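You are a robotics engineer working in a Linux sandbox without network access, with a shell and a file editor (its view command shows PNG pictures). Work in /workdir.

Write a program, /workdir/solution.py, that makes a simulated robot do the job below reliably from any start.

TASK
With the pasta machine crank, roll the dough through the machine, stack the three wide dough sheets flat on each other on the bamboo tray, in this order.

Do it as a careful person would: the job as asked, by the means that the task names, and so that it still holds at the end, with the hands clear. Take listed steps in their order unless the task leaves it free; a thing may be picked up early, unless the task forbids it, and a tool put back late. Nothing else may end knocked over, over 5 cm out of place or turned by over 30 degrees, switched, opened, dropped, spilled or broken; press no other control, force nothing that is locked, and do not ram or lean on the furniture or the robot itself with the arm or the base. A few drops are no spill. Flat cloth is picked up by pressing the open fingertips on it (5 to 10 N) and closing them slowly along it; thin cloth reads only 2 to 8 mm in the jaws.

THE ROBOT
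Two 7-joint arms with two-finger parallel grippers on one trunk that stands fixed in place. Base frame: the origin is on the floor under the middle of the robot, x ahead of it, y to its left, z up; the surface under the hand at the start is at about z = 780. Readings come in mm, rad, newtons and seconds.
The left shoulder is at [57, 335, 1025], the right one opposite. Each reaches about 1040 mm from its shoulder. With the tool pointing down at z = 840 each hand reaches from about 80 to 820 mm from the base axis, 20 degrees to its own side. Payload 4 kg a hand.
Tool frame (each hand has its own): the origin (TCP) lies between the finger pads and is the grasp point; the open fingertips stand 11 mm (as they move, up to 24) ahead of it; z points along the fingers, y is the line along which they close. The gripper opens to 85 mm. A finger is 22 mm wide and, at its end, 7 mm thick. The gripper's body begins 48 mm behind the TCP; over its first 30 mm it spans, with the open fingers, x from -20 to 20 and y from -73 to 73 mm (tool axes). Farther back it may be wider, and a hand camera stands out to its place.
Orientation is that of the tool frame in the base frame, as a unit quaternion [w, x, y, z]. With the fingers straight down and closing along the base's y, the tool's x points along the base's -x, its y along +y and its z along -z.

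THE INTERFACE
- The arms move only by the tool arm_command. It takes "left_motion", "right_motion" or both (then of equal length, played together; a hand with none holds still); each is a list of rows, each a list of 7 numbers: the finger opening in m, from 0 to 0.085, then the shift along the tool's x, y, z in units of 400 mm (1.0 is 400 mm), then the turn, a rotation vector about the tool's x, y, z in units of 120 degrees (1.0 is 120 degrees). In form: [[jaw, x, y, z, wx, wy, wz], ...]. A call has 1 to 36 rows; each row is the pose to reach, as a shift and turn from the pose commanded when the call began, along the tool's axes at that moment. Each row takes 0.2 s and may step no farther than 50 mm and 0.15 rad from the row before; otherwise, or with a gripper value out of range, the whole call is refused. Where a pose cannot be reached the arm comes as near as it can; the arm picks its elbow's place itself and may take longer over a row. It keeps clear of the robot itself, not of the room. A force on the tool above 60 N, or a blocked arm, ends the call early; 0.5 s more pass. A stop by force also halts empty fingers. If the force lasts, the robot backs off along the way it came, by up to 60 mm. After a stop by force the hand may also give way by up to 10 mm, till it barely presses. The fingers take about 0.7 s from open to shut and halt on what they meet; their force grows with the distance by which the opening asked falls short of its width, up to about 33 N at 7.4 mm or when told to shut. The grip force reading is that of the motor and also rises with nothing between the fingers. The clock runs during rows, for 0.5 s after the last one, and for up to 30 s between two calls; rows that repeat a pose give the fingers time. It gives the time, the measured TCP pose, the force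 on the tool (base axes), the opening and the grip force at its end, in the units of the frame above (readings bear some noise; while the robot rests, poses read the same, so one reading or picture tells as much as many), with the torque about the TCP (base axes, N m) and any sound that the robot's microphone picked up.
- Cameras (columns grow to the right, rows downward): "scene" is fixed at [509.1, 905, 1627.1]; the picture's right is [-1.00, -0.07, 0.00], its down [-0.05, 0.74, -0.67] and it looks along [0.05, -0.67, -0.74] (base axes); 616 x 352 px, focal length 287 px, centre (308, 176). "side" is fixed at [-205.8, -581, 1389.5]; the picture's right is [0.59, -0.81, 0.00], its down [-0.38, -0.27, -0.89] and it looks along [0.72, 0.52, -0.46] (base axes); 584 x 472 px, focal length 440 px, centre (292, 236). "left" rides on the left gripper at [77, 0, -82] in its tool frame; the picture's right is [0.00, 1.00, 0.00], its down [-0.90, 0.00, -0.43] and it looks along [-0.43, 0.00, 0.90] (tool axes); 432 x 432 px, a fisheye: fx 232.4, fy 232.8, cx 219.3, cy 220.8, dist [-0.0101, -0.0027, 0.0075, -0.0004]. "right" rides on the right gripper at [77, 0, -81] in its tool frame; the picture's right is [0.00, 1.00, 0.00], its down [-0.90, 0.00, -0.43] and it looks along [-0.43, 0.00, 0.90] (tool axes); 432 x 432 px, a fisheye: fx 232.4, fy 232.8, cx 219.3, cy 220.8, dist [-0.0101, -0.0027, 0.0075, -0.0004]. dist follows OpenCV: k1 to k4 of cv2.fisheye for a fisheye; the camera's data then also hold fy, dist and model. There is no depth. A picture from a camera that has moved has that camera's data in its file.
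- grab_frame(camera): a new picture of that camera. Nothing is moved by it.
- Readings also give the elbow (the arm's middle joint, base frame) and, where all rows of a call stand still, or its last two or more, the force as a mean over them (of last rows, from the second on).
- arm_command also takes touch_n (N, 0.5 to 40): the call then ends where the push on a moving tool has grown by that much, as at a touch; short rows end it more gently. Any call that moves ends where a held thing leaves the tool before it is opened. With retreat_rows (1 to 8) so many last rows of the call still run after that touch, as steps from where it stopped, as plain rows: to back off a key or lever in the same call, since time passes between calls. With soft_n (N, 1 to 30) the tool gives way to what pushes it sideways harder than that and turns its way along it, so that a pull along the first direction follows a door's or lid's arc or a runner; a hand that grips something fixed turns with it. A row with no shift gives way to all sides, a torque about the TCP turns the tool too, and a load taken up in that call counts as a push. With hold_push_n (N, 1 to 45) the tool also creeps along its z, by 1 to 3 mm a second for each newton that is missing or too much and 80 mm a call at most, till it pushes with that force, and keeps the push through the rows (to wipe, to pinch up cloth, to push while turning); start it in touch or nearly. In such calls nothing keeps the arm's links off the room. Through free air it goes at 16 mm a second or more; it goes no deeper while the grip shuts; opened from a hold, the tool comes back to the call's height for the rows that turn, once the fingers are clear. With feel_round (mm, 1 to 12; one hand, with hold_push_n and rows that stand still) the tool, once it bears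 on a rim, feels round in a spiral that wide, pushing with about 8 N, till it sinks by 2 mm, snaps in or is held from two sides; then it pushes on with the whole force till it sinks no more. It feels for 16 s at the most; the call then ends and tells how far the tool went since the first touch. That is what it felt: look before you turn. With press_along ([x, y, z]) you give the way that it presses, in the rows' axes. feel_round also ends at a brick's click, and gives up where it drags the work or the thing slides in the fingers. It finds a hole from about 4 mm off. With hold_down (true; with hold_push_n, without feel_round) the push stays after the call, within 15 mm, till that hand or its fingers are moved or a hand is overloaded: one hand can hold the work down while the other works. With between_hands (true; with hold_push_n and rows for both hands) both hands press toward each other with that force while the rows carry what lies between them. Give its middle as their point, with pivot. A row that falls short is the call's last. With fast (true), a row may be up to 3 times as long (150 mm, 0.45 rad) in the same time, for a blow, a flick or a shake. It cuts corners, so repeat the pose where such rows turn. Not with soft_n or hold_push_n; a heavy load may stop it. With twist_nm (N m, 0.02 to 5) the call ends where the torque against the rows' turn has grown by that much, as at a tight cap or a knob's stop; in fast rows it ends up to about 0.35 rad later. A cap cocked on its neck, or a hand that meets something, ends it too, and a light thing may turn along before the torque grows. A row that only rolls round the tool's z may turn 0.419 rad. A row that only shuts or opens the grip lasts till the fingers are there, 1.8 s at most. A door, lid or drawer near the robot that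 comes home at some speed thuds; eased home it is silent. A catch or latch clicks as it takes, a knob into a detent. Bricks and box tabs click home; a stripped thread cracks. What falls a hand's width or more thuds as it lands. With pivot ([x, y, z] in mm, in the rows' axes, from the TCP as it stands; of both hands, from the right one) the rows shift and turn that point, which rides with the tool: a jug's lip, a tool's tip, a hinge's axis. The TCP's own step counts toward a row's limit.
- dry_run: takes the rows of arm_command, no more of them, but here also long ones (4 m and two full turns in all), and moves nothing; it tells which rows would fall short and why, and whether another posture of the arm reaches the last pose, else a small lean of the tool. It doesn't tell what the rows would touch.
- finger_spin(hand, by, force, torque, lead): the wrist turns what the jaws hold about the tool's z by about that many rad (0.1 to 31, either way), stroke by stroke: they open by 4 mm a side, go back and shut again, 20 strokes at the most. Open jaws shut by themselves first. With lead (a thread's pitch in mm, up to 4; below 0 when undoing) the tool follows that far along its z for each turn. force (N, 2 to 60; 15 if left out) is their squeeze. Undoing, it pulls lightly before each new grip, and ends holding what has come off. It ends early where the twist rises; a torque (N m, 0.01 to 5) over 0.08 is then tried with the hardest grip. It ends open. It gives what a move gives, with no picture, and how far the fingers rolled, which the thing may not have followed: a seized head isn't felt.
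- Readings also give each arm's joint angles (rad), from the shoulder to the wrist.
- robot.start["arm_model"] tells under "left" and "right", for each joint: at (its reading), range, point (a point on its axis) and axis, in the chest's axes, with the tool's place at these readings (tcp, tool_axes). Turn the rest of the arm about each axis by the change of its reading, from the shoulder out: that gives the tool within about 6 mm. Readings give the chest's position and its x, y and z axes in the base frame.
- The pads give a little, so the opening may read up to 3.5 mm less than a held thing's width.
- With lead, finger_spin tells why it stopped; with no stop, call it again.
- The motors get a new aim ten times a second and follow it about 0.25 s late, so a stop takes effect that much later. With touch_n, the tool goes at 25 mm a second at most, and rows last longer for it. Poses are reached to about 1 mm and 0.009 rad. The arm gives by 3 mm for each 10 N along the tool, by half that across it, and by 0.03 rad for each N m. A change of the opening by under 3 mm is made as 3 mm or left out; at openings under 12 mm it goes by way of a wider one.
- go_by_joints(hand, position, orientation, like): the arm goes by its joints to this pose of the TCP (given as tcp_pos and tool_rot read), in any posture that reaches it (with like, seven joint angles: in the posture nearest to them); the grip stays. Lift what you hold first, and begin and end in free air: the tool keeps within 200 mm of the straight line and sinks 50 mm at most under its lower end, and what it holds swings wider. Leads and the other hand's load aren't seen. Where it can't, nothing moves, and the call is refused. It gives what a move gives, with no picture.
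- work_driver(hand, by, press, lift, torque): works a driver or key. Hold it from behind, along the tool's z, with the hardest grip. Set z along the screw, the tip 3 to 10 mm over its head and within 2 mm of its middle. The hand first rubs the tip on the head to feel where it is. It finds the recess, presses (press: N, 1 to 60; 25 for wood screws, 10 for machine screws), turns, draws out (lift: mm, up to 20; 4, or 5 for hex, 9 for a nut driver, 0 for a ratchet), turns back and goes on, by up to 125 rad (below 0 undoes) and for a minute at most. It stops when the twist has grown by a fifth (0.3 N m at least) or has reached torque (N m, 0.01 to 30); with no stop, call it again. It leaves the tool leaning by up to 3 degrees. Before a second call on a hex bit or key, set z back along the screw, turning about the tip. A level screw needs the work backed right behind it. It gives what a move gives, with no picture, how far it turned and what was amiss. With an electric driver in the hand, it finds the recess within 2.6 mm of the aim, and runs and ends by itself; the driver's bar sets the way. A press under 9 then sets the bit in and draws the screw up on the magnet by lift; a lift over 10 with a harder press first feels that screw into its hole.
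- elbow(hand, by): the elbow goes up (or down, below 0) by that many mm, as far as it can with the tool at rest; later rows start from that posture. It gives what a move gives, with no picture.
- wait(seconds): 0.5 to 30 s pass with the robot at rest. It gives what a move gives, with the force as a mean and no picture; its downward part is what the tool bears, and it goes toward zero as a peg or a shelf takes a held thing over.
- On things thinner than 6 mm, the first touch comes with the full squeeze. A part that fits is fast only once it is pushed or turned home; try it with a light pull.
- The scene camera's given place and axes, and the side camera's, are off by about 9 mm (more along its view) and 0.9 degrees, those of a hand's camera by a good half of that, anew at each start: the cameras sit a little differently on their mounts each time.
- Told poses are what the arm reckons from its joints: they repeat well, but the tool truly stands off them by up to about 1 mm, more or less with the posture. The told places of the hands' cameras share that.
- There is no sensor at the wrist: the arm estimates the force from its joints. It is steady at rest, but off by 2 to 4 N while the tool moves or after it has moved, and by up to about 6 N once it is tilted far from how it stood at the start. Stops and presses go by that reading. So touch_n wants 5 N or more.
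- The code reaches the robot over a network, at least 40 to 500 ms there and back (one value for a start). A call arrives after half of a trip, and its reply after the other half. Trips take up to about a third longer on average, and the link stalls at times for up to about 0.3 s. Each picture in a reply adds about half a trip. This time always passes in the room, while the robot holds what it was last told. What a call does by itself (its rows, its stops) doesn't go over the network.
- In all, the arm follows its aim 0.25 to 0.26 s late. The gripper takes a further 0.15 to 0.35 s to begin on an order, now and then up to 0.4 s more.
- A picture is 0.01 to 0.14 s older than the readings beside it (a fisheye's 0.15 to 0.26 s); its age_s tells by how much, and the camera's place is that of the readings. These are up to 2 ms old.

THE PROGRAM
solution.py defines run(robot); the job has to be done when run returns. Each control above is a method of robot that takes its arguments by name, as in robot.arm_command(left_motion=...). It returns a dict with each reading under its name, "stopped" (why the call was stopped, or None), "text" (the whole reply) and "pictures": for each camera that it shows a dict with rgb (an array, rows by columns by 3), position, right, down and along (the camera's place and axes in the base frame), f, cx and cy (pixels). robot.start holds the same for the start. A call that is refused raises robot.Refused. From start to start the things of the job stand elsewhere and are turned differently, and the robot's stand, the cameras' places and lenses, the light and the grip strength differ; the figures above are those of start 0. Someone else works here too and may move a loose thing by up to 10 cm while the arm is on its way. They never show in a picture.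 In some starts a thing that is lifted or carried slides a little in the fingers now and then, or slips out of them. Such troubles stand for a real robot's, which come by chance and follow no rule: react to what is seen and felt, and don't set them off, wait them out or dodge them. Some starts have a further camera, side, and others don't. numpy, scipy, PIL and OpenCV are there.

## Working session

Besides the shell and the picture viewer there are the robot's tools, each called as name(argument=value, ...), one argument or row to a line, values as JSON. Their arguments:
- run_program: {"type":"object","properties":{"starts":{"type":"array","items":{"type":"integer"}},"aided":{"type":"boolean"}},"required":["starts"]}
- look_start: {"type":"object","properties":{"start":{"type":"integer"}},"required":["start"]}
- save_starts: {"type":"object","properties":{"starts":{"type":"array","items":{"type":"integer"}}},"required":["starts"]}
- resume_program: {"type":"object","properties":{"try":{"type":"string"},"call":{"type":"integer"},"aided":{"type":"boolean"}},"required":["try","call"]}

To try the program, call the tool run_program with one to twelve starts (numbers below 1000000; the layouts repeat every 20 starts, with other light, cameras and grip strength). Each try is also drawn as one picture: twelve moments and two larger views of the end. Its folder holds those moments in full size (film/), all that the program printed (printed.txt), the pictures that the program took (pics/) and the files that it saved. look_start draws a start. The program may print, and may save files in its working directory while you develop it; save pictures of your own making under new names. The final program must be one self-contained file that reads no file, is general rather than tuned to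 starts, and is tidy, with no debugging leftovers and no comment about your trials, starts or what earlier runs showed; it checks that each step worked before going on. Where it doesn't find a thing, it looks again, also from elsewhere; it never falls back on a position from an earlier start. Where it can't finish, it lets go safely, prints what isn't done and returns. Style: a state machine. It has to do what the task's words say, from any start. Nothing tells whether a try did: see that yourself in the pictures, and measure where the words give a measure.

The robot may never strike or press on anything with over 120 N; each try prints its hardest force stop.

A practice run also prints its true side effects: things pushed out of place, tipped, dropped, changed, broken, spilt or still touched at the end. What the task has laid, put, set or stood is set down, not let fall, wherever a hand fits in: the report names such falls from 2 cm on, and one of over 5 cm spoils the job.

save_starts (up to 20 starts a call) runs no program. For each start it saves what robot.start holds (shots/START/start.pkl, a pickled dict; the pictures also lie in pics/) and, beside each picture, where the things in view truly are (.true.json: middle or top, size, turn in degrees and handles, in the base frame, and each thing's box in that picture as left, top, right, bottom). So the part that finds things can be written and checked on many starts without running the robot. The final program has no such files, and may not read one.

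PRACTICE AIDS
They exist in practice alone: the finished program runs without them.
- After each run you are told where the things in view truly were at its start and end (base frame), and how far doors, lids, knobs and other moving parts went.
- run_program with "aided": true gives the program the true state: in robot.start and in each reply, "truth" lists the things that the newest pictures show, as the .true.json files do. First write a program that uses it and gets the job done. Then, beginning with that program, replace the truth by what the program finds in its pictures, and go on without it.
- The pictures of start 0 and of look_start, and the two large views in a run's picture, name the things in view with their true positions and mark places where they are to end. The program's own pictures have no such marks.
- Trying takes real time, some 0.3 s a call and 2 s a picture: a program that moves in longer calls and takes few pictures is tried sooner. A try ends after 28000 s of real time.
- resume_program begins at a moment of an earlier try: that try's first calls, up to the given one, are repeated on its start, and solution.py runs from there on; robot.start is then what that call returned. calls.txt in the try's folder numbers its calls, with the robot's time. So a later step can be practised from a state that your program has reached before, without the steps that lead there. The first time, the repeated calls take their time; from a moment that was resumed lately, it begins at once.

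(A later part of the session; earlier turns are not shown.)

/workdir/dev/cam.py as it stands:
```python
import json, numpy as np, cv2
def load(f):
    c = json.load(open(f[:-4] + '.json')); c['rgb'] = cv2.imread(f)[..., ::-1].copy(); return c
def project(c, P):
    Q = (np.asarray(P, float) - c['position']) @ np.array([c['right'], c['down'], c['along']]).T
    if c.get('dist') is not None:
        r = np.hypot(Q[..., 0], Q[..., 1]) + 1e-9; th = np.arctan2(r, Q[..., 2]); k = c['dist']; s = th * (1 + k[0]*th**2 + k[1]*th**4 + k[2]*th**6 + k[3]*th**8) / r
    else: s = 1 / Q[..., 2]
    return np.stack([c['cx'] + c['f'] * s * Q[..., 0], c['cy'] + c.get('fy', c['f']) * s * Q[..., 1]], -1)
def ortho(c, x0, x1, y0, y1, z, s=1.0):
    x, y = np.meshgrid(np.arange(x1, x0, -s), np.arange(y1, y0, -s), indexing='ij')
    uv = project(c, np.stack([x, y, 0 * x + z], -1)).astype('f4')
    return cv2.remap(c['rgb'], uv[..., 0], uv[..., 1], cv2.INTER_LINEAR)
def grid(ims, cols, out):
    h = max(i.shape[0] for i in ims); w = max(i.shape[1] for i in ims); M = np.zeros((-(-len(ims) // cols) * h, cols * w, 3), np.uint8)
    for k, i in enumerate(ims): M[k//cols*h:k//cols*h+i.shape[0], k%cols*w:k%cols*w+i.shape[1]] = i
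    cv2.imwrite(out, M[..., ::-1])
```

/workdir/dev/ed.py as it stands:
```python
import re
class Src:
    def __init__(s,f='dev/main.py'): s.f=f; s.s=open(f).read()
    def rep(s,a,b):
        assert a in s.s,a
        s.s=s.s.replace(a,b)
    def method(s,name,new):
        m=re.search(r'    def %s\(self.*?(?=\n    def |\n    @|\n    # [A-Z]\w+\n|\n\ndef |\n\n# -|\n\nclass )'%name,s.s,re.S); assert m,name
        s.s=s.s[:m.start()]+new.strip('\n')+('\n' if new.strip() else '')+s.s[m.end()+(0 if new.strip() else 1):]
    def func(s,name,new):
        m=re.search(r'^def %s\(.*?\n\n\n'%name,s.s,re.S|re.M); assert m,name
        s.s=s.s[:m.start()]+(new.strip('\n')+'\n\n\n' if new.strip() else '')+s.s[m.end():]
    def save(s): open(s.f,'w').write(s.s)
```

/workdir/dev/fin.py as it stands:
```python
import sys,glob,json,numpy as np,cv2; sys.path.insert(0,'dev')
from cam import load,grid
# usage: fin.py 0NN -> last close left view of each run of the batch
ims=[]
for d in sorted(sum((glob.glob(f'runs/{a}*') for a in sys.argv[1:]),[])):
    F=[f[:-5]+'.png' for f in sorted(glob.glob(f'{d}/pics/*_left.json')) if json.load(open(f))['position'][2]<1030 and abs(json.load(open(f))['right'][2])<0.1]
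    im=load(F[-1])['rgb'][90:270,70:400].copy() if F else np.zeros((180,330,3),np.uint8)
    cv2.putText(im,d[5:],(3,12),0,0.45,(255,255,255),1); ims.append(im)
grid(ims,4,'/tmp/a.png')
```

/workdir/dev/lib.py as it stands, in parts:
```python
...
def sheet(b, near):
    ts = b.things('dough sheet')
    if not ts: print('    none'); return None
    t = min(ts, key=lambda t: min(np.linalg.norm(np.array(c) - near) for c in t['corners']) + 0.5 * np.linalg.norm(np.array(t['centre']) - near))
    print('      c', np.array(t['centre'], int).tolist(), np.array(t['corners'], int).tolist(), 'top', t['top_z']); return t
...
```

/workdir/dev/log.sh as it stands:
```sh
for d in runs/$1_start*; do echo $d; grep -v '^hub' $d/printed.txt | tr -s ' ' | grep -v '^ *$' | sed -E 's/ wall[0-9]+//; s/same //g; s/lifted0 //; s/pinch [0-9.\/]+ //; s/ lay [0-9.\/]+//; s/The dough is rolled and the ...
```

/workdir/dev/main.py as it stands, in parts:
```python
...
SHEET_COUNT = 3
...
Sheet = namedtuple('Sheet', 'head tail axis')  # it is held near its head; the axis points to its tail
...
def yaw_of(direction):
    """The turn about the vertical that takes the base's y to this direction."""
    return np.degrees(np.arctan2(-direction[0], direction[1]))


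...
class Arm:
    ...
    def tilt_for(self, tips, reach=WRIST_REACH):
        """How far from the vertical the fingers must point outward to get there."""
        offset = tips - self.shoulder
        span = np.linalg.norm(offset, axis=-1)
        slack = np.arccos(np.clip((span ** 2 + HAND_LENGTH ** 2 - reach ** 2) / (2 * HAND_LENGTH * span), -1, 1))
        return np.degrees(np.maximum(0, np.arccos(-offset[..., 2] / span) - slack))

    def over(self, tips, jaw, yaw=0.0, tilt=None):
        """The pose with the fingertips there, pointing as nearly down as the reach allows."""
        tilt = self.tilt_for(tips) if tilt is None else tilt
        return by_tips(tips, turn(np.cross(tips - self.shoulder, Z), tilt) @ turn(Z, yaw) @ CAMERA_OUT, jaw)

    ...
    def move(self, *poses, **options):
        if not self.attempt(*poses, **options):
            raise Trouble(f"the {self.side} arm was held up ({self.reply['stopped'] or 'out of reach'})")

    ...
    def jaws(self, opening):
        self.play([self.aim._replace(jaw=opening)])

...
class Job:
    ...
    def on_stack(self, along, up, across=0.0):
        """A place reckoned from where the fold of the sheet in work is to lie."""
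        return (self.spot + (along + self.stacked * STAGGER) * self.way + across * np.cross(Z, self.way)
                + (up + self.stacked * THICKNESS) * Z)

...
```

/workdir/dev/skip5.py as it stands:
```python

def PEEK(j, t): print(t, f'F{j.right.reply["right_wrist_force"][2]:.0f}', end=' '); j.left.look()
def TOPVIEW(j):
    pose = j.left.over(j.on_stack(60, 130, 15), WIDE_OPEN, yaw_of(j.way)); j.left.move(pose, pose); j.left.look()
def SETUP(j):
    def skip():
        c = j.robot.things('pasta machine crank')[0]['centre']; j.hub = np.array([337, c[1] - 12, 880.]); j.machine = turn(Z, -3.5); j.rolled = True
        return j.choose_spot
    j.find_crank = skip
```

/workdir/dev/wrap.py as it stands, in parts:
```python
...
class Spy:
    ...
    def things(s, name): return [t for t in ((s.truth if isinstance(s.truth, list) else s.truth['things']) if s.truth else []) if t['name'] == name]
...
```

resume_program(
  try="055_start112",
  call=94,
  aided=true,
)

```text
start 112: the program crashed; ended at 275 s after 24 calls; force stops 0; side effects: none; picture: runs/062_start112/film.png
truly, at the start (base frame, mm): pasta machine crank middle [503.0, -495.0, 871.0], turned to -0.0 degrees (shut 0.0, open 360.0); flattened dough piece middle [532.0, -547.0, 901.0]; dough sheet middle [804.0, -276.0, 782.0]; dough sheet middle [740.0, -286.0, 782.0]; dough sheet middle [676.0, -285.0, 782.0]; bamboo tray middle [695.0, 449.0, 796.0], turned -97.0 degrees; dough lump middle [616.0, 74.0, 827.0]; floury dough bowl middle [608.0, 58.0, 827.0], turned -90.0 degrees; purple spatula middle [522.0, -296.0, 784.0], turned -151.0 degrees; plain roller middle [566.0, -548.0, 880.0], turned to -0.0 degrees (shut 0.0, open 360.0); left wide noodle roller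 middle [563.0, -600.0, 887.0], turned to 0.0 degrees (shut 0.0, open 360.0); thickness dial middle [668.0, -536.0, 880.0], turned to 45.0 degrees (shut 0.0, open 270.0); dough ball middle [797.0, 105.0, 797.0]; right wide noodle roller middle [562.0, -617.0, 887.0], turned to 0.0 degrees (shut 0.0, open 360.0); rested dough strip middle [804.0, 294.0, 791.0], its own corners [[724.0, 322.0, 791.0], [720.0, 294.0, 791.0], [884.0, 267.0, 790.0], [888.0, 296.0, 791.0]], 100% lying open; left fine noodle roller middle [561.0, -635.0, 887.0], turned to 0.0 degrees (shut 0.0, open 360.0)
truly, at the end (base frame, mm): pasta machine crank middle [503.0, -495.0, 871.0], turned to -0.0 degrees (shut 0.0, open 360.0); flattened dough piece middle [532.0, -547.0, 901.0]; dough sheet middle [577.0, 426.0, 798.0]; dough sheet middle [571.0, 415.0, 795.0]; dough sheet middle [574.0, 418.0, 792.0]; bamboo tray middle [695.0, 449.0, 796.0], turned -97.0 degrees; thickness dial middle [668.0, -536.0, 880.0], turned to 45.0 degrees (shut 0.0, open 270.0); rested dough strip middle [809.0, 370.0, 791.0], its own corners [[722.0, 395.0, 790.0], [720.0, 365.0, 791.0], [896.0, 346.0, 791.0], [898.0, 377.0, 791.0]], 100% lying open; pepper packet middle [813.0, -526.0, 820.0]; rested dough strip middle [804.0, 294.0, 791.0], its own corners [[724.0, 322.0, 791.0], [720.0, 294.0, 791.0], [884.0, 267.0, 790.0], [888.0, 296.0, 791.0]], 100% lying open; purple spatula middle [522.0, -296.0, 784.0], turned -151.0 degrees; rested dough strip middle [824.0, 407.0, 791.0], its own corners [[748.0, 432.0, 790.0], [745.0, 405.0, 791.0], [901.0, 383.0, 791.0], [904.0, 409.0, 791.0]], 100% lying open; rested dough strip middle [819.0, 331.0, 791.0], its own corners [[747.0, 353.0, 790.0], [744.0, 328.0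, 790.0], [892.0, 309.0, 790.0], [895.0, 335.0, 790.0]], 100% lying open; baking powder lid middle [750.0, -585.0, 884.0], turned 100.0 degrees; margarine lid middle [865.0, -563.0, 866.0], turned -65.0 degrees; dough ball middle [864.0, -93.0, 795.0]
truly, parts that move: pasta machine crank turns from 0 (shut) to 360 (open) degrees: -0 at the start, -0 to -0 on the way, -0 at the end; plain roller turns from 0 (shut) to 360 (open) degrees: -0 at the start, -0 to -0 on the way, -0 at the end; left wide noodle roller turns from 0 (shut) to 360 (open) degrees: 0 at the start, 0 to 0 on the way, 0 at the end; thickness dial turns from 0 (shut) to 270 (open) degrees: 45 at the start, 45 to 45 on the way, 45 at the end; right wide noodle roller turns from 0 (shut) to 360 (open) degrees: 0 at the start, 0 to 0 on the way, 0 at the end; left fine noodle roller turns from 0 (shut) to 360 (open) degrees: 0 at the start, 0 to 0 on the way, 0 at the end; right fine noodle roller turns from 0 (shut) to 360 (open) degrees: 0 at the start, 0 to 0 on the way, 0 at the end
side [(13, 2), (18, 5), (21, 9)]
68 0 6.5 F3 h11.5 [(13, 2), (18, 5), (21, 9)]
32 0 6.5 F6 h12.0 [(13, 2), (17, 5), (17, 8)]
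50 0 5 F6 h10.7 [(13, 2), (17, 5), (17, 8)]
14 0 5 F6 h10.8 [(13, 2), (15, 8), (16, 5)]
50 -18 5 F3 h9.8 [(13, 2), (16, 5), (16, 8)]
14 -18 5 F3 h10.2 [(13, 2), (13, 5), (16, 8)]
side [(13, 2), (13, 5), (16, 8)]
probe only
```

```bash
cd /workdir && cp dev/main.py solution.py; python3 - <<'EOF'
import sys,glob; sys.path.insert(0,'dev')
from cam import *
F=sorted(glob.glob('runs/062_start112/pics/*_left.png')); print(F)
grid([cv2.resize(load(f)['rgb'][60:330,40:400],None,fx=1.8,fy=1.8,interpolation=cv2.INTER_CUBIC) for f in (F[-8],F[-1])],2,'/tmp/a.png')
EOF
```

```text
['runs/062_start112/pics/121_left.png', 'runs/062_start112/pics/123_left.png', 'runs/062_start112/pics/128_left.png', 'runs/062_start112/pics/131_left.png', 'runs/062_start112/pics/134_left.png', 'runs/062_start112/pics/138_left.png', 'runs/062_start112/pics/141_left.png', 'runs/062_start112/pics/144_left.png', 'runs/062_start112/pics/146_left.png']
```

View /tmp/a.png

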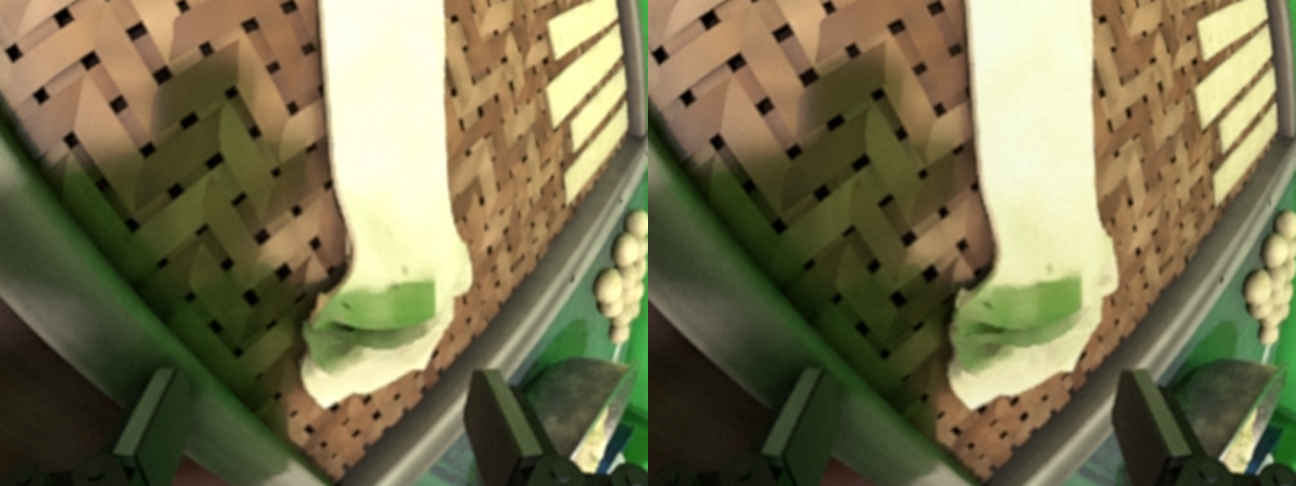

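```bash
cd /workdir; cat > /tmp/e.py <<'EOF'
import sys; sys.path.insert(0,'dev')
from ed import Src
s=Src()
s.method('flatten','''
    def flatten(self):
        """The left fingertips, turned across the sheet, pat the fold down from its ends to its middle.
        The top sheet, and any that had to be stripped off the fingers, is patted on its short end as well."""
        arm, yaw = self.left, yaw_of(self.way) + 90
        crest, low = -3 - 0.2 * self.right.tilt_for(self.spot), 4.5 + 0.5 * self.stacked
        thorough = self.stacked in self.stripped or self.stacked == SHEET_COUNT - 1
        arm.move(arm.over(self.on_stack(crest, 120), 50, yaw), arm.over(self.on_stack(crest, 40), 50, yaw))
        for along, jaw in product([crest, crest - 18] if thorough else [crest], (50, 32, 14)):
            raised, down = (arm.over(self.on_stack(along, up), jaw, yaw) for up in (34, low))
            arm.move(raised, raised, raised, down, down, raised, step=6)
        return self.check_stack
''')
s.save()
EOF
python3 /tmp/e.py; python3 dev/lint.py dev/main.py; cat dev/inject.py
```

```text
unused def run

# ---- dev: exercise the recovery branches
_setup = SETUP
def SETUP(j):
    _setup(j)
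    once = set()
    def first(k):
        if k in once: return False
        once.add(k); print('INJECT', k, end=' '); return True
    real = globals()['unchanged']
    globals()['unchanged'] = lambda *a: False if (j.stacked == 1 and first('moved')) else real(*a)
    confirm = j.confirm_sheet
    def c():
        if j.stacked == 0 and first('shifted'): j.sheet = Sheet(j.sheet.head + 45 * Y, j.sheet.tail + 45 * Y, j.sheet.axis)
        return confirm()
    j.confirm_sheet = c
    carry = j.carry
    def k():
        if j.stacked == 2 and first('empty'):
            j.right.jaws(14); j.right.play([j.right.aim] * 5); j.right.jaws(4)
        return carry()
    j.carry = k
```

```bash
cd /workdir && cat > dev/inject.py <<'EOF'

# ---- dev: exercise the recovery branches
_setup = SETUP
def SETUP(j):
    _setup(j)
    once = set(); mode = int(j.robot.things('pasta machine crank')[0]['centre'][1] / -50 + 0.5)   # 8, 10, 12
    def first(k, stacked, m):
        if k in once or j.stacked != stacked or m != mode: return False
        once.add(k); print('INJECT', k, end=' '); return True
    real = globals()['unchanged']
    globals()['unchanged'] = lambda *a: False if first('moved', 1, 10) else real(*a)
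    confirm, holds, grip, lift, seen = j.confirm_sheet, j.holds_sheet, j.grip, j.lift, j.dough_at_fingers
    def c():
        if first('shifted', 0, 10): j.sheet = Sheet(j.sheet.head + 45 * Y, j.sheet.tail + 45 * Y, j.sheet.axis)
        return confirm()
    j.confirm_sheet = c
    j.holds_sheet = lambda: False if first('unsure', 2, 10) else holds()
    def l():
        if first('loose', 0, 12): j.right.jaws(16); j.right.jaws(9)
        if first('lost', 2, 12): return j.start_over
        return lift()
    j.lift = l
    j.dough_at_fingers = lambda: True if j.right.aim.jaw > 15 and first('cling', 1, 8) else seen()
    j.grip = lambda: j.regrip if first('nogrip', 0, 8) else grip()
EOF
cat dev/main.py dev/wrap.py dev/skip5.py dev/inject.py > solution.py; python3 -c "import ast;ast.parse(open('solution.py').read())"
```

```text
(no output)
```

run_program(
  starts=[172,145,169],
  aided=true,
)

```text
start 172: the program ran to its end; ended at 246 s after 123 calls; force stops 0; side effects: none; picture: runs/063_start172/film.png
truly, at the start (base frame, mm): pasta machine crank middle [503.0, -495.0, 871.0], turned to -0.0 degrees (shut 0.0, open 360.0); flattened dough piece middle [532.0, -547.0, 901.0]; dough sheet middle [804.0, -276.0, 782.0]; dough sheet middle [740.0, -286.0, 782.0]; dough sheet middle [676.0, -285.0, 782.0]; bamboo tray middle [695.0, 449.0, 796.0], turned -97.0 degrees; purple spatula middle [522.0, -296.0, 784.0], turned -151.0 degrees; dough lump middle [616.0, 74.0, 827.0]; floury dough bowl middle [608.0, 58.0, 827.0], turned -90.0 degrees; plain roller middle [566.0, -548.0, 880.0], turned to -0.0 degrees (shut 0.0, open 360.0)
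truly, at the end (base frame, mm): pasta machine crank middle [503.0, -495.0, 871.0], turned to -0.0 degrees (shut 0.0, open 360.0); flattened dough piece middle [532.0, -547.0, 901.0]; dough sheet middle [579.0, 420.0, 798.0]; dough sheet middle [569.0, 415.0, 795.0]; dough sheet middle [564.0, 416.0, 792.0]; bamboo tray middle [695.0, 449.0, 796.0], turned -97.0 degrees; thickness dial middle [668.0, -536.0, 880.0], turned to 45.0 degrees (shut 0.0, open 270.0); purple spatula middle [522.0, -296.0, 784.0], turned -151.0 degrees; pepper packet middle [813.0, -526.0, 820.0]; plain roller middle [566.0, -548.0, 880.0], turned to -0.0 degrees (shut 0.0, open 360.0); baking powder lid middle [750.0, -585.0, 884.0], turned 100.0 degrees; baking powder tub middle [750.0, -585.0, 835.0], turned 100.0 degrees; margarine lid middle [865.0, -563.0, 866.0], turned -65.0 degrees; dough ball middle [864.0, -93.0, 795.0]; margarine tub middle [865.0, -563.0, 826.0], turned -65.0 degrees; blue plastic basin middle [814.0, -586.0, 829.0], turned -90.0 degrees
truly, parts that move: pasta machine crank turns from 0 (shut) to 360 (open) degrees: -0 at the start, -0 to -0 on the way, -0 at the end; plain roller turns from 0 (shut) to 360 (open) degrees: -0 at the start, -0 to -0 on the way, -0 at the end; thickness dial turns from 0 (shut) to 270 (open) degrees: 45 at the start, 45 to 45 on the way, 45 at the end; right wide noodle roller turns from 0 (shut) to 360 (open) degrees: 0 at the start, 0 to 0 on the way, 0 at the end; left fine noodle roller turns from 0 (shut) to 360 (open) degrees: 0 at the start, 0 to 0 on the way, 0 at the end

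start 145: the program ran to its end; ended at 309 s after 131 calls; force stops 0; side effects: none; picture: runs/063_start145/film.png
truly, at the start (base frame, mm): pasta machine crank middle [503.0, -595.0, 871.0], turned to -0.0 degrees (shut 0.0, open 360.0); flattened dough piece middle [532.0, -647.0, 901.0]; dough sheet middle [804.0, -376.0, 782.0]; dough sheet middle [740.0, -385.0, 782.0]; dough sheet middle [676.0, -385.0, 782.0]; bamboo tray middle [678.0, 338.0, 796.0], turned -87.0 degrees; purple spatula middle [522.0, -396.0, 784.0], turned -151.0 degrees; dough lump middle [616.0, -26.0, 827.0]; floury dough bowl middle [608.0, -42.0, 827.0], turned -90.0 degrees; plain roller middle [566.0, -648.0, 880.0], turned to -0.0 degrees (shut 0.0, open 360.0); thickness dial middle [668.0, -636.0, 880.0], turned to 45.0 degrees (shut 0.0, open 270.0); left wide noodle roller middle [563.0, -699.0, 887.0], turned to 0.0 degrees (shut 0.0, open 360.0); right wide noodle roller middle [562.0, -716.0, 887.0], turned to 0.0 degrees (shut 0.0, open 360.0); left fine noodle roller middle [561.0, -735.0, 887.0], turned to 0.0 degrees (shut 0.0, open 360.0); right fine noodle roller middle [560.0, -752.0, 887.0], turned to 0.0 degrees (shut 0.0, open 360.0)
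truly, at the end (base frame, mm): pasta machine crank middle [503.0, -595.0, 871.0], turned to -0.0 degrees (shut 0.0, open 360.0); flattened dough piece middle [532.0, -647.0, 901.0]; dough sheet middle [591.0, 295.0, 799.0]; dough sheet middle [594.0, 299.0, 794.0]; dough sheet middle [593.0, 291.0, 792.0]; bamboo tray middle [678.0, 338.0, 796.0], turned -87.0 degrees; thickness dial middle [668.0, -636.0, 880.0], turned to 45.0 degrees (shut 0.0, open 270.0); purple spatula middle [522.0, -396.0, 784.0], turned -151.0 degrees; pepper packet middle [813.0, -626.0, 820.0]; plain roller middle [566.0, -648.0, 880.0], turned to -0.0 degrees (shut 0.0, open 360.0); baking powder lid middle [750.0, -685.0, 884.0], turned 100.0 degrees; baking powder tub middle [750.0, -685.0, 835.0], turned 100.0 degrees; dough ball middle [864.0, -193.0, 795.0]; margarine lid middle [865.0, -662.0, 866.0], turned -65.0 degrees; margarine tub middle [865.0, -662.0, 826.0], turned -65.0 degrees; blue plastic basin middle [814.0, -686.0, 829.0], turned -90.0 degrees
truly, parts that move: pasta machine crank turns from 0 (shut) to 360 (open) degrees: -0 at the start, -0 to -0 on the way, -0 at the end; plain roller turns from 0 (shut) to 360 (open) degrees: -0 at the start, -0 to -0 on the way, -0 at the end; thickness dial turns from 0 (shut) to 270 (open) degrees: 45 at the start, 45 to 45 on the way, 45 at the end; left wide noodle roller turns from 0 (shut) to 360 (open) degrees: 0 at the start, 0 to 0 on the way, 0 at the end; right wide noodle roller turns from 0 (shut) to 360 (open) degrees: 0 at the start, 0 to 0 on the way, 0 at the end; left fine noodle roller turns from 0 (shut) to 360 (open) degrees: 0 at the start, 0 to 0 on the way, 0 at the end; right fine noodle roller turns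 from 0 (shut) to 360 (open) degrees: 0 at the start, 0 to 0 on the way, 0 at the end

start 169: the program ran to its end; ended at 281 s after 118 calls; force stops 0; side effects: none; picture: runs/063_start169/film.png
truly, at the start (base frame, mm): pasta machine crank middle [503.0, -395.0, 871.0], turned to -0.0 degrees (shut 0.0, open 360.0); flattened dough piece middle [532.0, -447.0, 901.0]; dough sheet middle [804.0, -176.0, 782.0]; dough sheet middle [740.0, -185.0, 782.0]; dough sheet middle [676.0, -185.0, 782.0]; bamboo tray middle [672.0, 536.0, 796.0], turned -86.0 degrees; dough lump middle [616.0, 174.0, 827.0]; floury dough bowl middle [608.0, 158.0, 827.0], turned -90.0 degrees; purple spatula middle [522.0, -196.0, 784.0], turned -151.0 degrees; dough ball middle [797.0, 205.0, 797.0]; plain roller middle [566.0, -448.0, 880.0], turned to -0.0 degrees (shut 0.0, open 360.0); dough ball middle [811.0, 157.0, 797.0]; left wide noodle roller middle [563.0, -499.0, 887.0], turned to 0.0 degrees (shut 0.0, open 360.0); dough ball middle [853.0, 211.0, 796.0]; thickness dial middle [668.0, -436.0, 880.0], turned to 45.0 degrees (shut 0.0, open 270.0); right wide noodle roller middle [562.0, -516.0, 887.0], turned to 0.0 degrees (shut 0.0, open 360.0)
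truly, at the end (base frame, mm): pasta machine crank middle [503.0, -395.0, 871.0], turned to -0.0 degrees (shut 0.0, open 360.0); flattened dough piece middle [532.0, -447.0, 901.0]; dough sheet middle [564.0, 478.0, 799.0]; dough sheet middle [553.0, 470.0, 796.0]; dough sheet middle [558.0, 459.0, 792.0]; bamboo tray middle [672.0, 536.0, 796.0], turned -86.0 degrees; thickness dial middle [668.0, -436.0, 880.0], turned to 45.0 degrees (shut 0.0, open 270.0); purple spatula middle [522.0, -196.0, 784.0], turned -151.0 degrees; plain roller middle [566.0, -448.0, 880.0], turned to -0.0 degrees (shut 0.0, open 360.0); pepper packet middle [813.0, -426.0, 820.0]; baking powder lid middle [750.0, -485.0, 884.0], turned 100.0 degrees; baking powder tub middle [750.0, -485.0, 835.0], turned 100.0 degrees; margarine lid middle [865.0, -462.0, 866.0], turned -65.0 degrees; blue plastic basin middle [814.0, -486.0, 829.0], turned -90.0 degrees; margarine tub middle [865.0, -462.0, 826.0], turned -65.0 degrees; dough ball middle [864.0, 7.0, 795.0]
truly, parts that move: pasta machine crank turns from 0 (shut) to 360 (open) degrees: -0 at the start, -0 to -0 on the way, -0 at the end; plain roller turns from 0 (shut) to 360 (open) degrees: -0 at the start, -0 to -0 on the way, -0 at the end; left wide noodle roller turns from 0 (shut) to 360 (open) degrees: 0 at the start, 0 to 0 on the way, 0 at the end; thickness dial turns from 0 (shut) to 270 (open) degrees: 45 at the start, 45 to 45 on the way, 45 at the end; right wide noodle roller turns from 0 (shut) to 360 (open) degrees: 0 at the start, 0 to 0 on the way, 0 at the end; left fine noodle roller turns from 0 (shut) to 360 (open) degrees: 0 at the start, 0 to 0 on the way, 0 at the end
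```

```bash
cd /workdir && cp dev/main.py solution.py; bash dev/log.sh 063; python3 dev/fin.py 063
```

```text
runs/063_start145
tray err [-7.6 -0.3] tilt 6
[5.4]4.3/2.8 INJECT loose lift 5.9/0.3 regrip 13.5/0.6 [5.1]4.1/3.2 lift 3.5/1.6 carry 3.5/1.3 #37 wit top21 [-26 -20 168 177] stack[209 59] che top9 [-27 -27 168 177] t113.1
[5.4]3.5/5.0 lift 3.2/3.4 carry 2.7/2.3 #64 wit top26 [ 0 5 169 179] stack[216 59] che top13 [ 1 6 169 179] t182.1
[5.4]4.1/4.6 INJECT lost lift 3.5/4.2 start_over 58.1/0.1 pinch 12.7/0.8 [5.4]5.1/4.8 lift 4.9/3.2 carry 4.3/2.7 #118 lifted27 wit top32 [ 2 16 153 167] stack[213 64] che top19 [ 2 17 153 167] t305.9
OK
runs/063_start169
tray err [-8.3 -3.9] tilt 26
INJECT nogrip regrip 13.7/0.4 [5.1]4.9/2.1 lift 4.2/1.7 carry 4.2/1.6 #29 wit top17 [-26 -21 131 172] stack[211 63] che top14 [-26 -22 131 172] t89.7
[5.4]4.9/2.7 lift 4.2/1.4 carry 4.2/1.7 #56 INJECT cling wit top24 [-13 7 178 179] wit top17 [-13 7 178 179] stack[225 71] che top13 [-12 9 166 179] t187.5
[5.4]4.2/3.3 lift 3.4/1.6 carry 3.4/1.3 #105 wit top26 [ 11 24 168 185] stack[227 69] che top18 [ 10 25 168 186] t277.9
OK
Sheet 2 clung to the fingers; its held end may be creased.
runs/063_start172
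tray err [-4.4 -2.6] tilt 22
INJECT shifted [5.4]3.6/3.8 lift 3.2/2.6 carry 2.9/2.2 #29 wit top25 [-34 -21 154 167] stack[207 59] che top10 [-34 -24 154 167] t79.7
INJECT moved tray err [-5.5 -2.6] tilt 22
[5.4]6.0/0.1 [5.0]4.4/1.4 lift 4.4/1.6 carry 4.0/0.7 #61 lifted17 wit top24 [ -8 0 157 158] stack[211 63] che top13 [ -8 1 157 158] t143.3
[5.4]4.4/2.6 INJECT unsure lift 4.0/1.8 regrip 12.7/1.3 [5.1]3.6/4.5 lift 2.9/3.0 carry 2.9/1.8 #110 wit top26 [ 7 9 149 169] stack[209 68] che top17 [ 7 10 149 169] t243.5
OK
```

View /tmp/a.png

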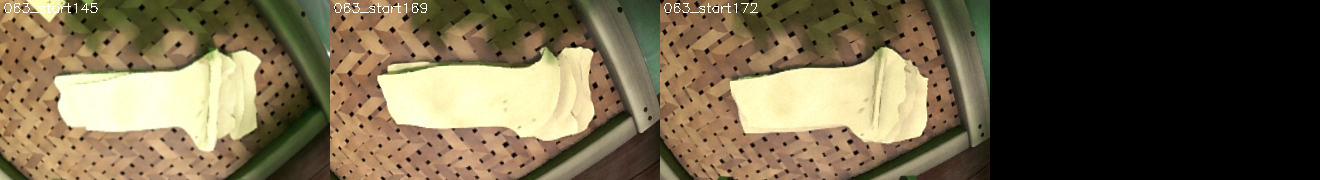

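```bash
cd /workdir; cp dev/main.py dev/main_v5.py; cp dev/main.py solution.py; python3 dev/lint.py solution.py; awk 'length>120' solution.py; grep -n -E "open\(|truth|print\(" solution.py; sed -n '18,54p;/def confirm_sheet/,/def gather/p;/def grip/,/def carry/p;/def withdraw/,/def flatten/p' solution.py
```

```text
unused def run
941:            print('Not done: ' + '; '.join(self.faults))
943:            print('The dough is rolled and the sheets are stacked.')
945:            print(f'Sheet {layer + 1} clung to the fingers; its held end may be creased.')

# Robot
WRIST_REACH = 724     # shoulder to wrist, with the elbow still a little bent
HAND_LENGTH = 334     # wrist to fingertips
TIP_REACH = 1042      # farthest level distance of the fingertips from the shoulder
UPRIGHT_REACH = 724   # the same with the fingers pointing straight down at the table
WIDE_OPEN = 85

# Table and tray
TABLE = 780
TRAY_FLOOR = TABLE + 10
CLEAR = TABLE + 180   # empty fingertips pass over everything on the table
CRUISE = TABLE + 295  # so does a hanging sheet

# Pasta machine
CRANK_RADIUS = 83
SHAFT_HEIGHT = TABLE + 100
FEED = np.array([195, -29, 21])     # from the middle of the handle's circle: along the shaft, forward, up
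OUTLET = np.array([199, 75, -95])
STROKE = 30
MOST_TURNS = 5

# Sheets
SHEET_COUNT = 3
THICKNESS = 2.5
WHOLE_LENGTH = 178    # a sheet that looks shorter is partly hidden
PINCH_INSET = 42      # from the sheet's end to the middle of the open fingers
PINCH_SPAN = 58
PINCH_SHIFT = 16      # the fingers move inward while closing, so the short end is drawn in, not the body
FOLD_SPAN = 14        # the fold is gathered to this width, at which it is still a springy loop
GAPS = [5.4, 5.0, 4.4, 3.8]      # openings that are tried on a fold, one after the other
REGRIP_SHIFTS = [9, -18, 9, 0]   # along the fold, to dough that has not been squeezed yet
STAGGER = 13          # each fold lies this much farther along the stack, so that the folds don't pile up
PEEL = [(0, 15), (6, 30), (18, 50), (40, 80)]  # (along, up): lifts the fold without pulling on the sheet
RISE = [(-7, 33), (8, 55), (35, 87)]           # takes the open fingers off the fold and goes on in the same manner

Pose = namedtuple('Pose', 'tcp axes jaw')
    def confirm_sheet(self):
        """A last look, which may show more of the sheet, or that someone has moved it."""
        plan = self.close_view()
        for seen in find_sheets(plan, self.sheet.axis):
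            if apart(seen.head, self.sheet.head) < 25 and length_of(seen) > length_of(self.sheet) + 10:
                self.sheet = seen
        head, _, axis = self.sheet
        if dough_cover(plan, head + 8 * axis, axis, 100) > 0.9 and dough_cover(plan, head - 28 * axis, axis, 20) < 0.3:
            self.fold, self.regrips = head + (PINCH_INSET + PINCH_SHIFT) * axis, 0
            return self.pinch if apart(self.fold, self.right.shoulder) < UPRIGHT_REACH else self.draw_near
        return self.again(self.find_sheet, 'a sheet was not where it had been seen')

    def draw_near(self):
        """Slides the sheet to where it can be pinched with an upright hand: a tilted fingertip's corner hooks it.
        It is drawn at two places, as it would bend at one."""
        arm, (head, tail, axis) = self.right, self.sheet
        middle = (head + tail) / 2
        pull = (apart(self.fold, arm.shoulder) - UPRIGHT_REACH + 26) * np.cross(Z, axis)

        def fingers(tips):
            axes = turn(-axis, arm.tilt_for(tips, WRIST_REACH + 6)) @ turn(Z, yaw_of(axis)) @ CAMERA_OUT
            return by_tips(tips, axes, WIDE_OPEN)

        hover = arm.over(middle + 45 * Z, WIDE_OPEN, yaw_of(axis))
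        arm.move(hover, hover, fingers(middle + 9 * Z), step=20)
        arm.attempt(fingers(middle - 5 * Z), step=2, touch_n=5)
        arm.press(line(arm.aim, fingers(arm.tips + pull), 6), 5)
        arm.move(fingers(middle + pull + 45 * Z), step=20)
        self.sheet = Sheet(head + pull, tail + pull, axis)
        return self.again(self.find_sheet, 'a sheet could not be drawn within reach')

    def at_fold(self, jaw, height, along=0.0):
        axis = self.sheet.axis
        return self.right.over(self.fold + along * axis + height * Z, jaw, yaw_of(axis), tilt=0)

    def gather(self, span, shift):
    def grip(self):
        """Tightens no more than it must, as a hard grip makes the dough cling to the fingers. From then on it
        asks for just under the opening reached, so that the fingers stay as they are."""
        arm = self.right
        for gap in GAPS:
            arm.jaws(gap - 0.3 * self.regrips)
            if arm.measured.jaw < 5.45 and arm.squeeze > 0.9:
                arm.play([arm.aim._replace(jaw=max(arm.measured.jaw - 0.6, THICKNESS))] * 4)
                if arm.squeeze < 8:
                    return self.lift
            arm.jaws(FOLD_SPAN)
        return self.regrip

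    def lift(self):
        arm, axis, yaw = self.right, self.sheet.axis, yaw_of(self.sheet.axis)
        peel = [(self.fold + along * axis + up * Z, yaw, 18) for along, up in PEEL]
        if not arm.glide(yaw, peel):
            return self.start_over
        if self.holds_sheet():
            return self.carry
        arm.glide(yaw, peel[-2:0:-1] + [(self.fold + 14 * Z, yaw, 18)])
        return self.regrip

    def holds_sheet(self):
        """The force on so soft a thing is close to the reading's noise, so a low reading is taken again."""
        readings = [self.right.squeeze]
        while np.mean(readings) < 0.7 and len(readings) < 3:
            self.right.play([self.right.aim])
            readings.append(self.right.squeeze)
        return np.mean(readings) > 0.45

    def dough_at_fingers(self):
        """Whether the left hand's camera sees dough hanging from the right hand, over the tray."""
        return lifted_area(self.tray_view, self.left.look(), self.right.tips) > 100

    def regrip(self):
        """Lets go of the fold and takes it again."""
        arm, span = self.right, 28
        if self.regrips == len(REGRIP_SHIFTS):
            return self.start_over
        arm.jaws(span)
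        arm.move(self.at_fold(span, 14), step=5)
        self.fold = self.fold + REGRIP_SHIFTS[self.regrips] * np.cross(Z, self.sheet.axis)
        self.regrips += 1
        arm.move(self.at_fold(span, 14), step=5)
        self.gather(span, 0)
        return self.grip

    def start_over(self):
        """Looks for the sheet anew, as it may have shifted."""
        arm = self.right
        arm.jaws(PINCH_SPAN)
        arm.move(arm.over(at_height(arm.tips, TABLE + 110), PINCH_SPAN, yaw_of(self.sheet.axis)), step=15)
        return self.again(self.find_sheet, 'a sheet could not be picked up')

    def carry(self):
    def withdraw(self):
        """Rises in an arc over the sheet. Dough that comes along is set down again."""
        arm, yaw = self.right, yaw_of(self.way)
        arm.move(*(arm.over(self.on_stack(along, up), 20, yaw) for along, up in RISE), step=12)
        self.clinging = self.dough_at_fingers()
        if self.clinging:
            arm.move(*(arm.over(self.on_stack(along, up), 14, yaw) for along, up in RISE[::-1]),
                     arm.over(self.on_stack(-9, 11 + 2 * self.stacked), 14, yaw, 34), step=12)
            return self.again(self.strip_fingers, 'a sheet clings to the fingers', limit=2)
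        back = arm.shoulder + 520 * self.way
        arm.move(arm.over(self.on_stack(-40, 140), 40, yaw), arm.over(at_height(back, CLEAR + 40), WIDE_OPEN, yaw),
                 arm.over(at_height(self.fold - 60 * X, CLEAR), WIDE_OPEN))
        return self.flatten if self.delivered else self.again(self.find_sheet, 'a sheet slipped out on the way')

    def strip_fingers(self):
        """The left fingers hold the dough down on both sides of the right ones, which pull out."""
        left, right, yaw = self.left, self.right, yaw_of(self.way)
        axes = turn(np.cross(Z, self.way), 28) @ turn(Z, yaw + 90) @ CAMERA_OUT
        far, near, close, down = (by_tips(self.on_stack(-15, 8 + self.stacked) - back * axes[:, 2], axes, 29)
                                  for back in (130, 55, 25, 0))
        left.move(far, near)
        left.move(close, step=8)
        left.attempt(down, step=3, touch_n=5)
        right.move(right.aim._replace(tcp=right.aim.tcp - 44 * right.aim.axes[:, 2]), step=45)
        left.move(near, far, step=15, touch_n=20)
        self.stripped.add(self.stacked)
        self.watch_from_aside()
        return self.withdraw

    def flatten(self):
```

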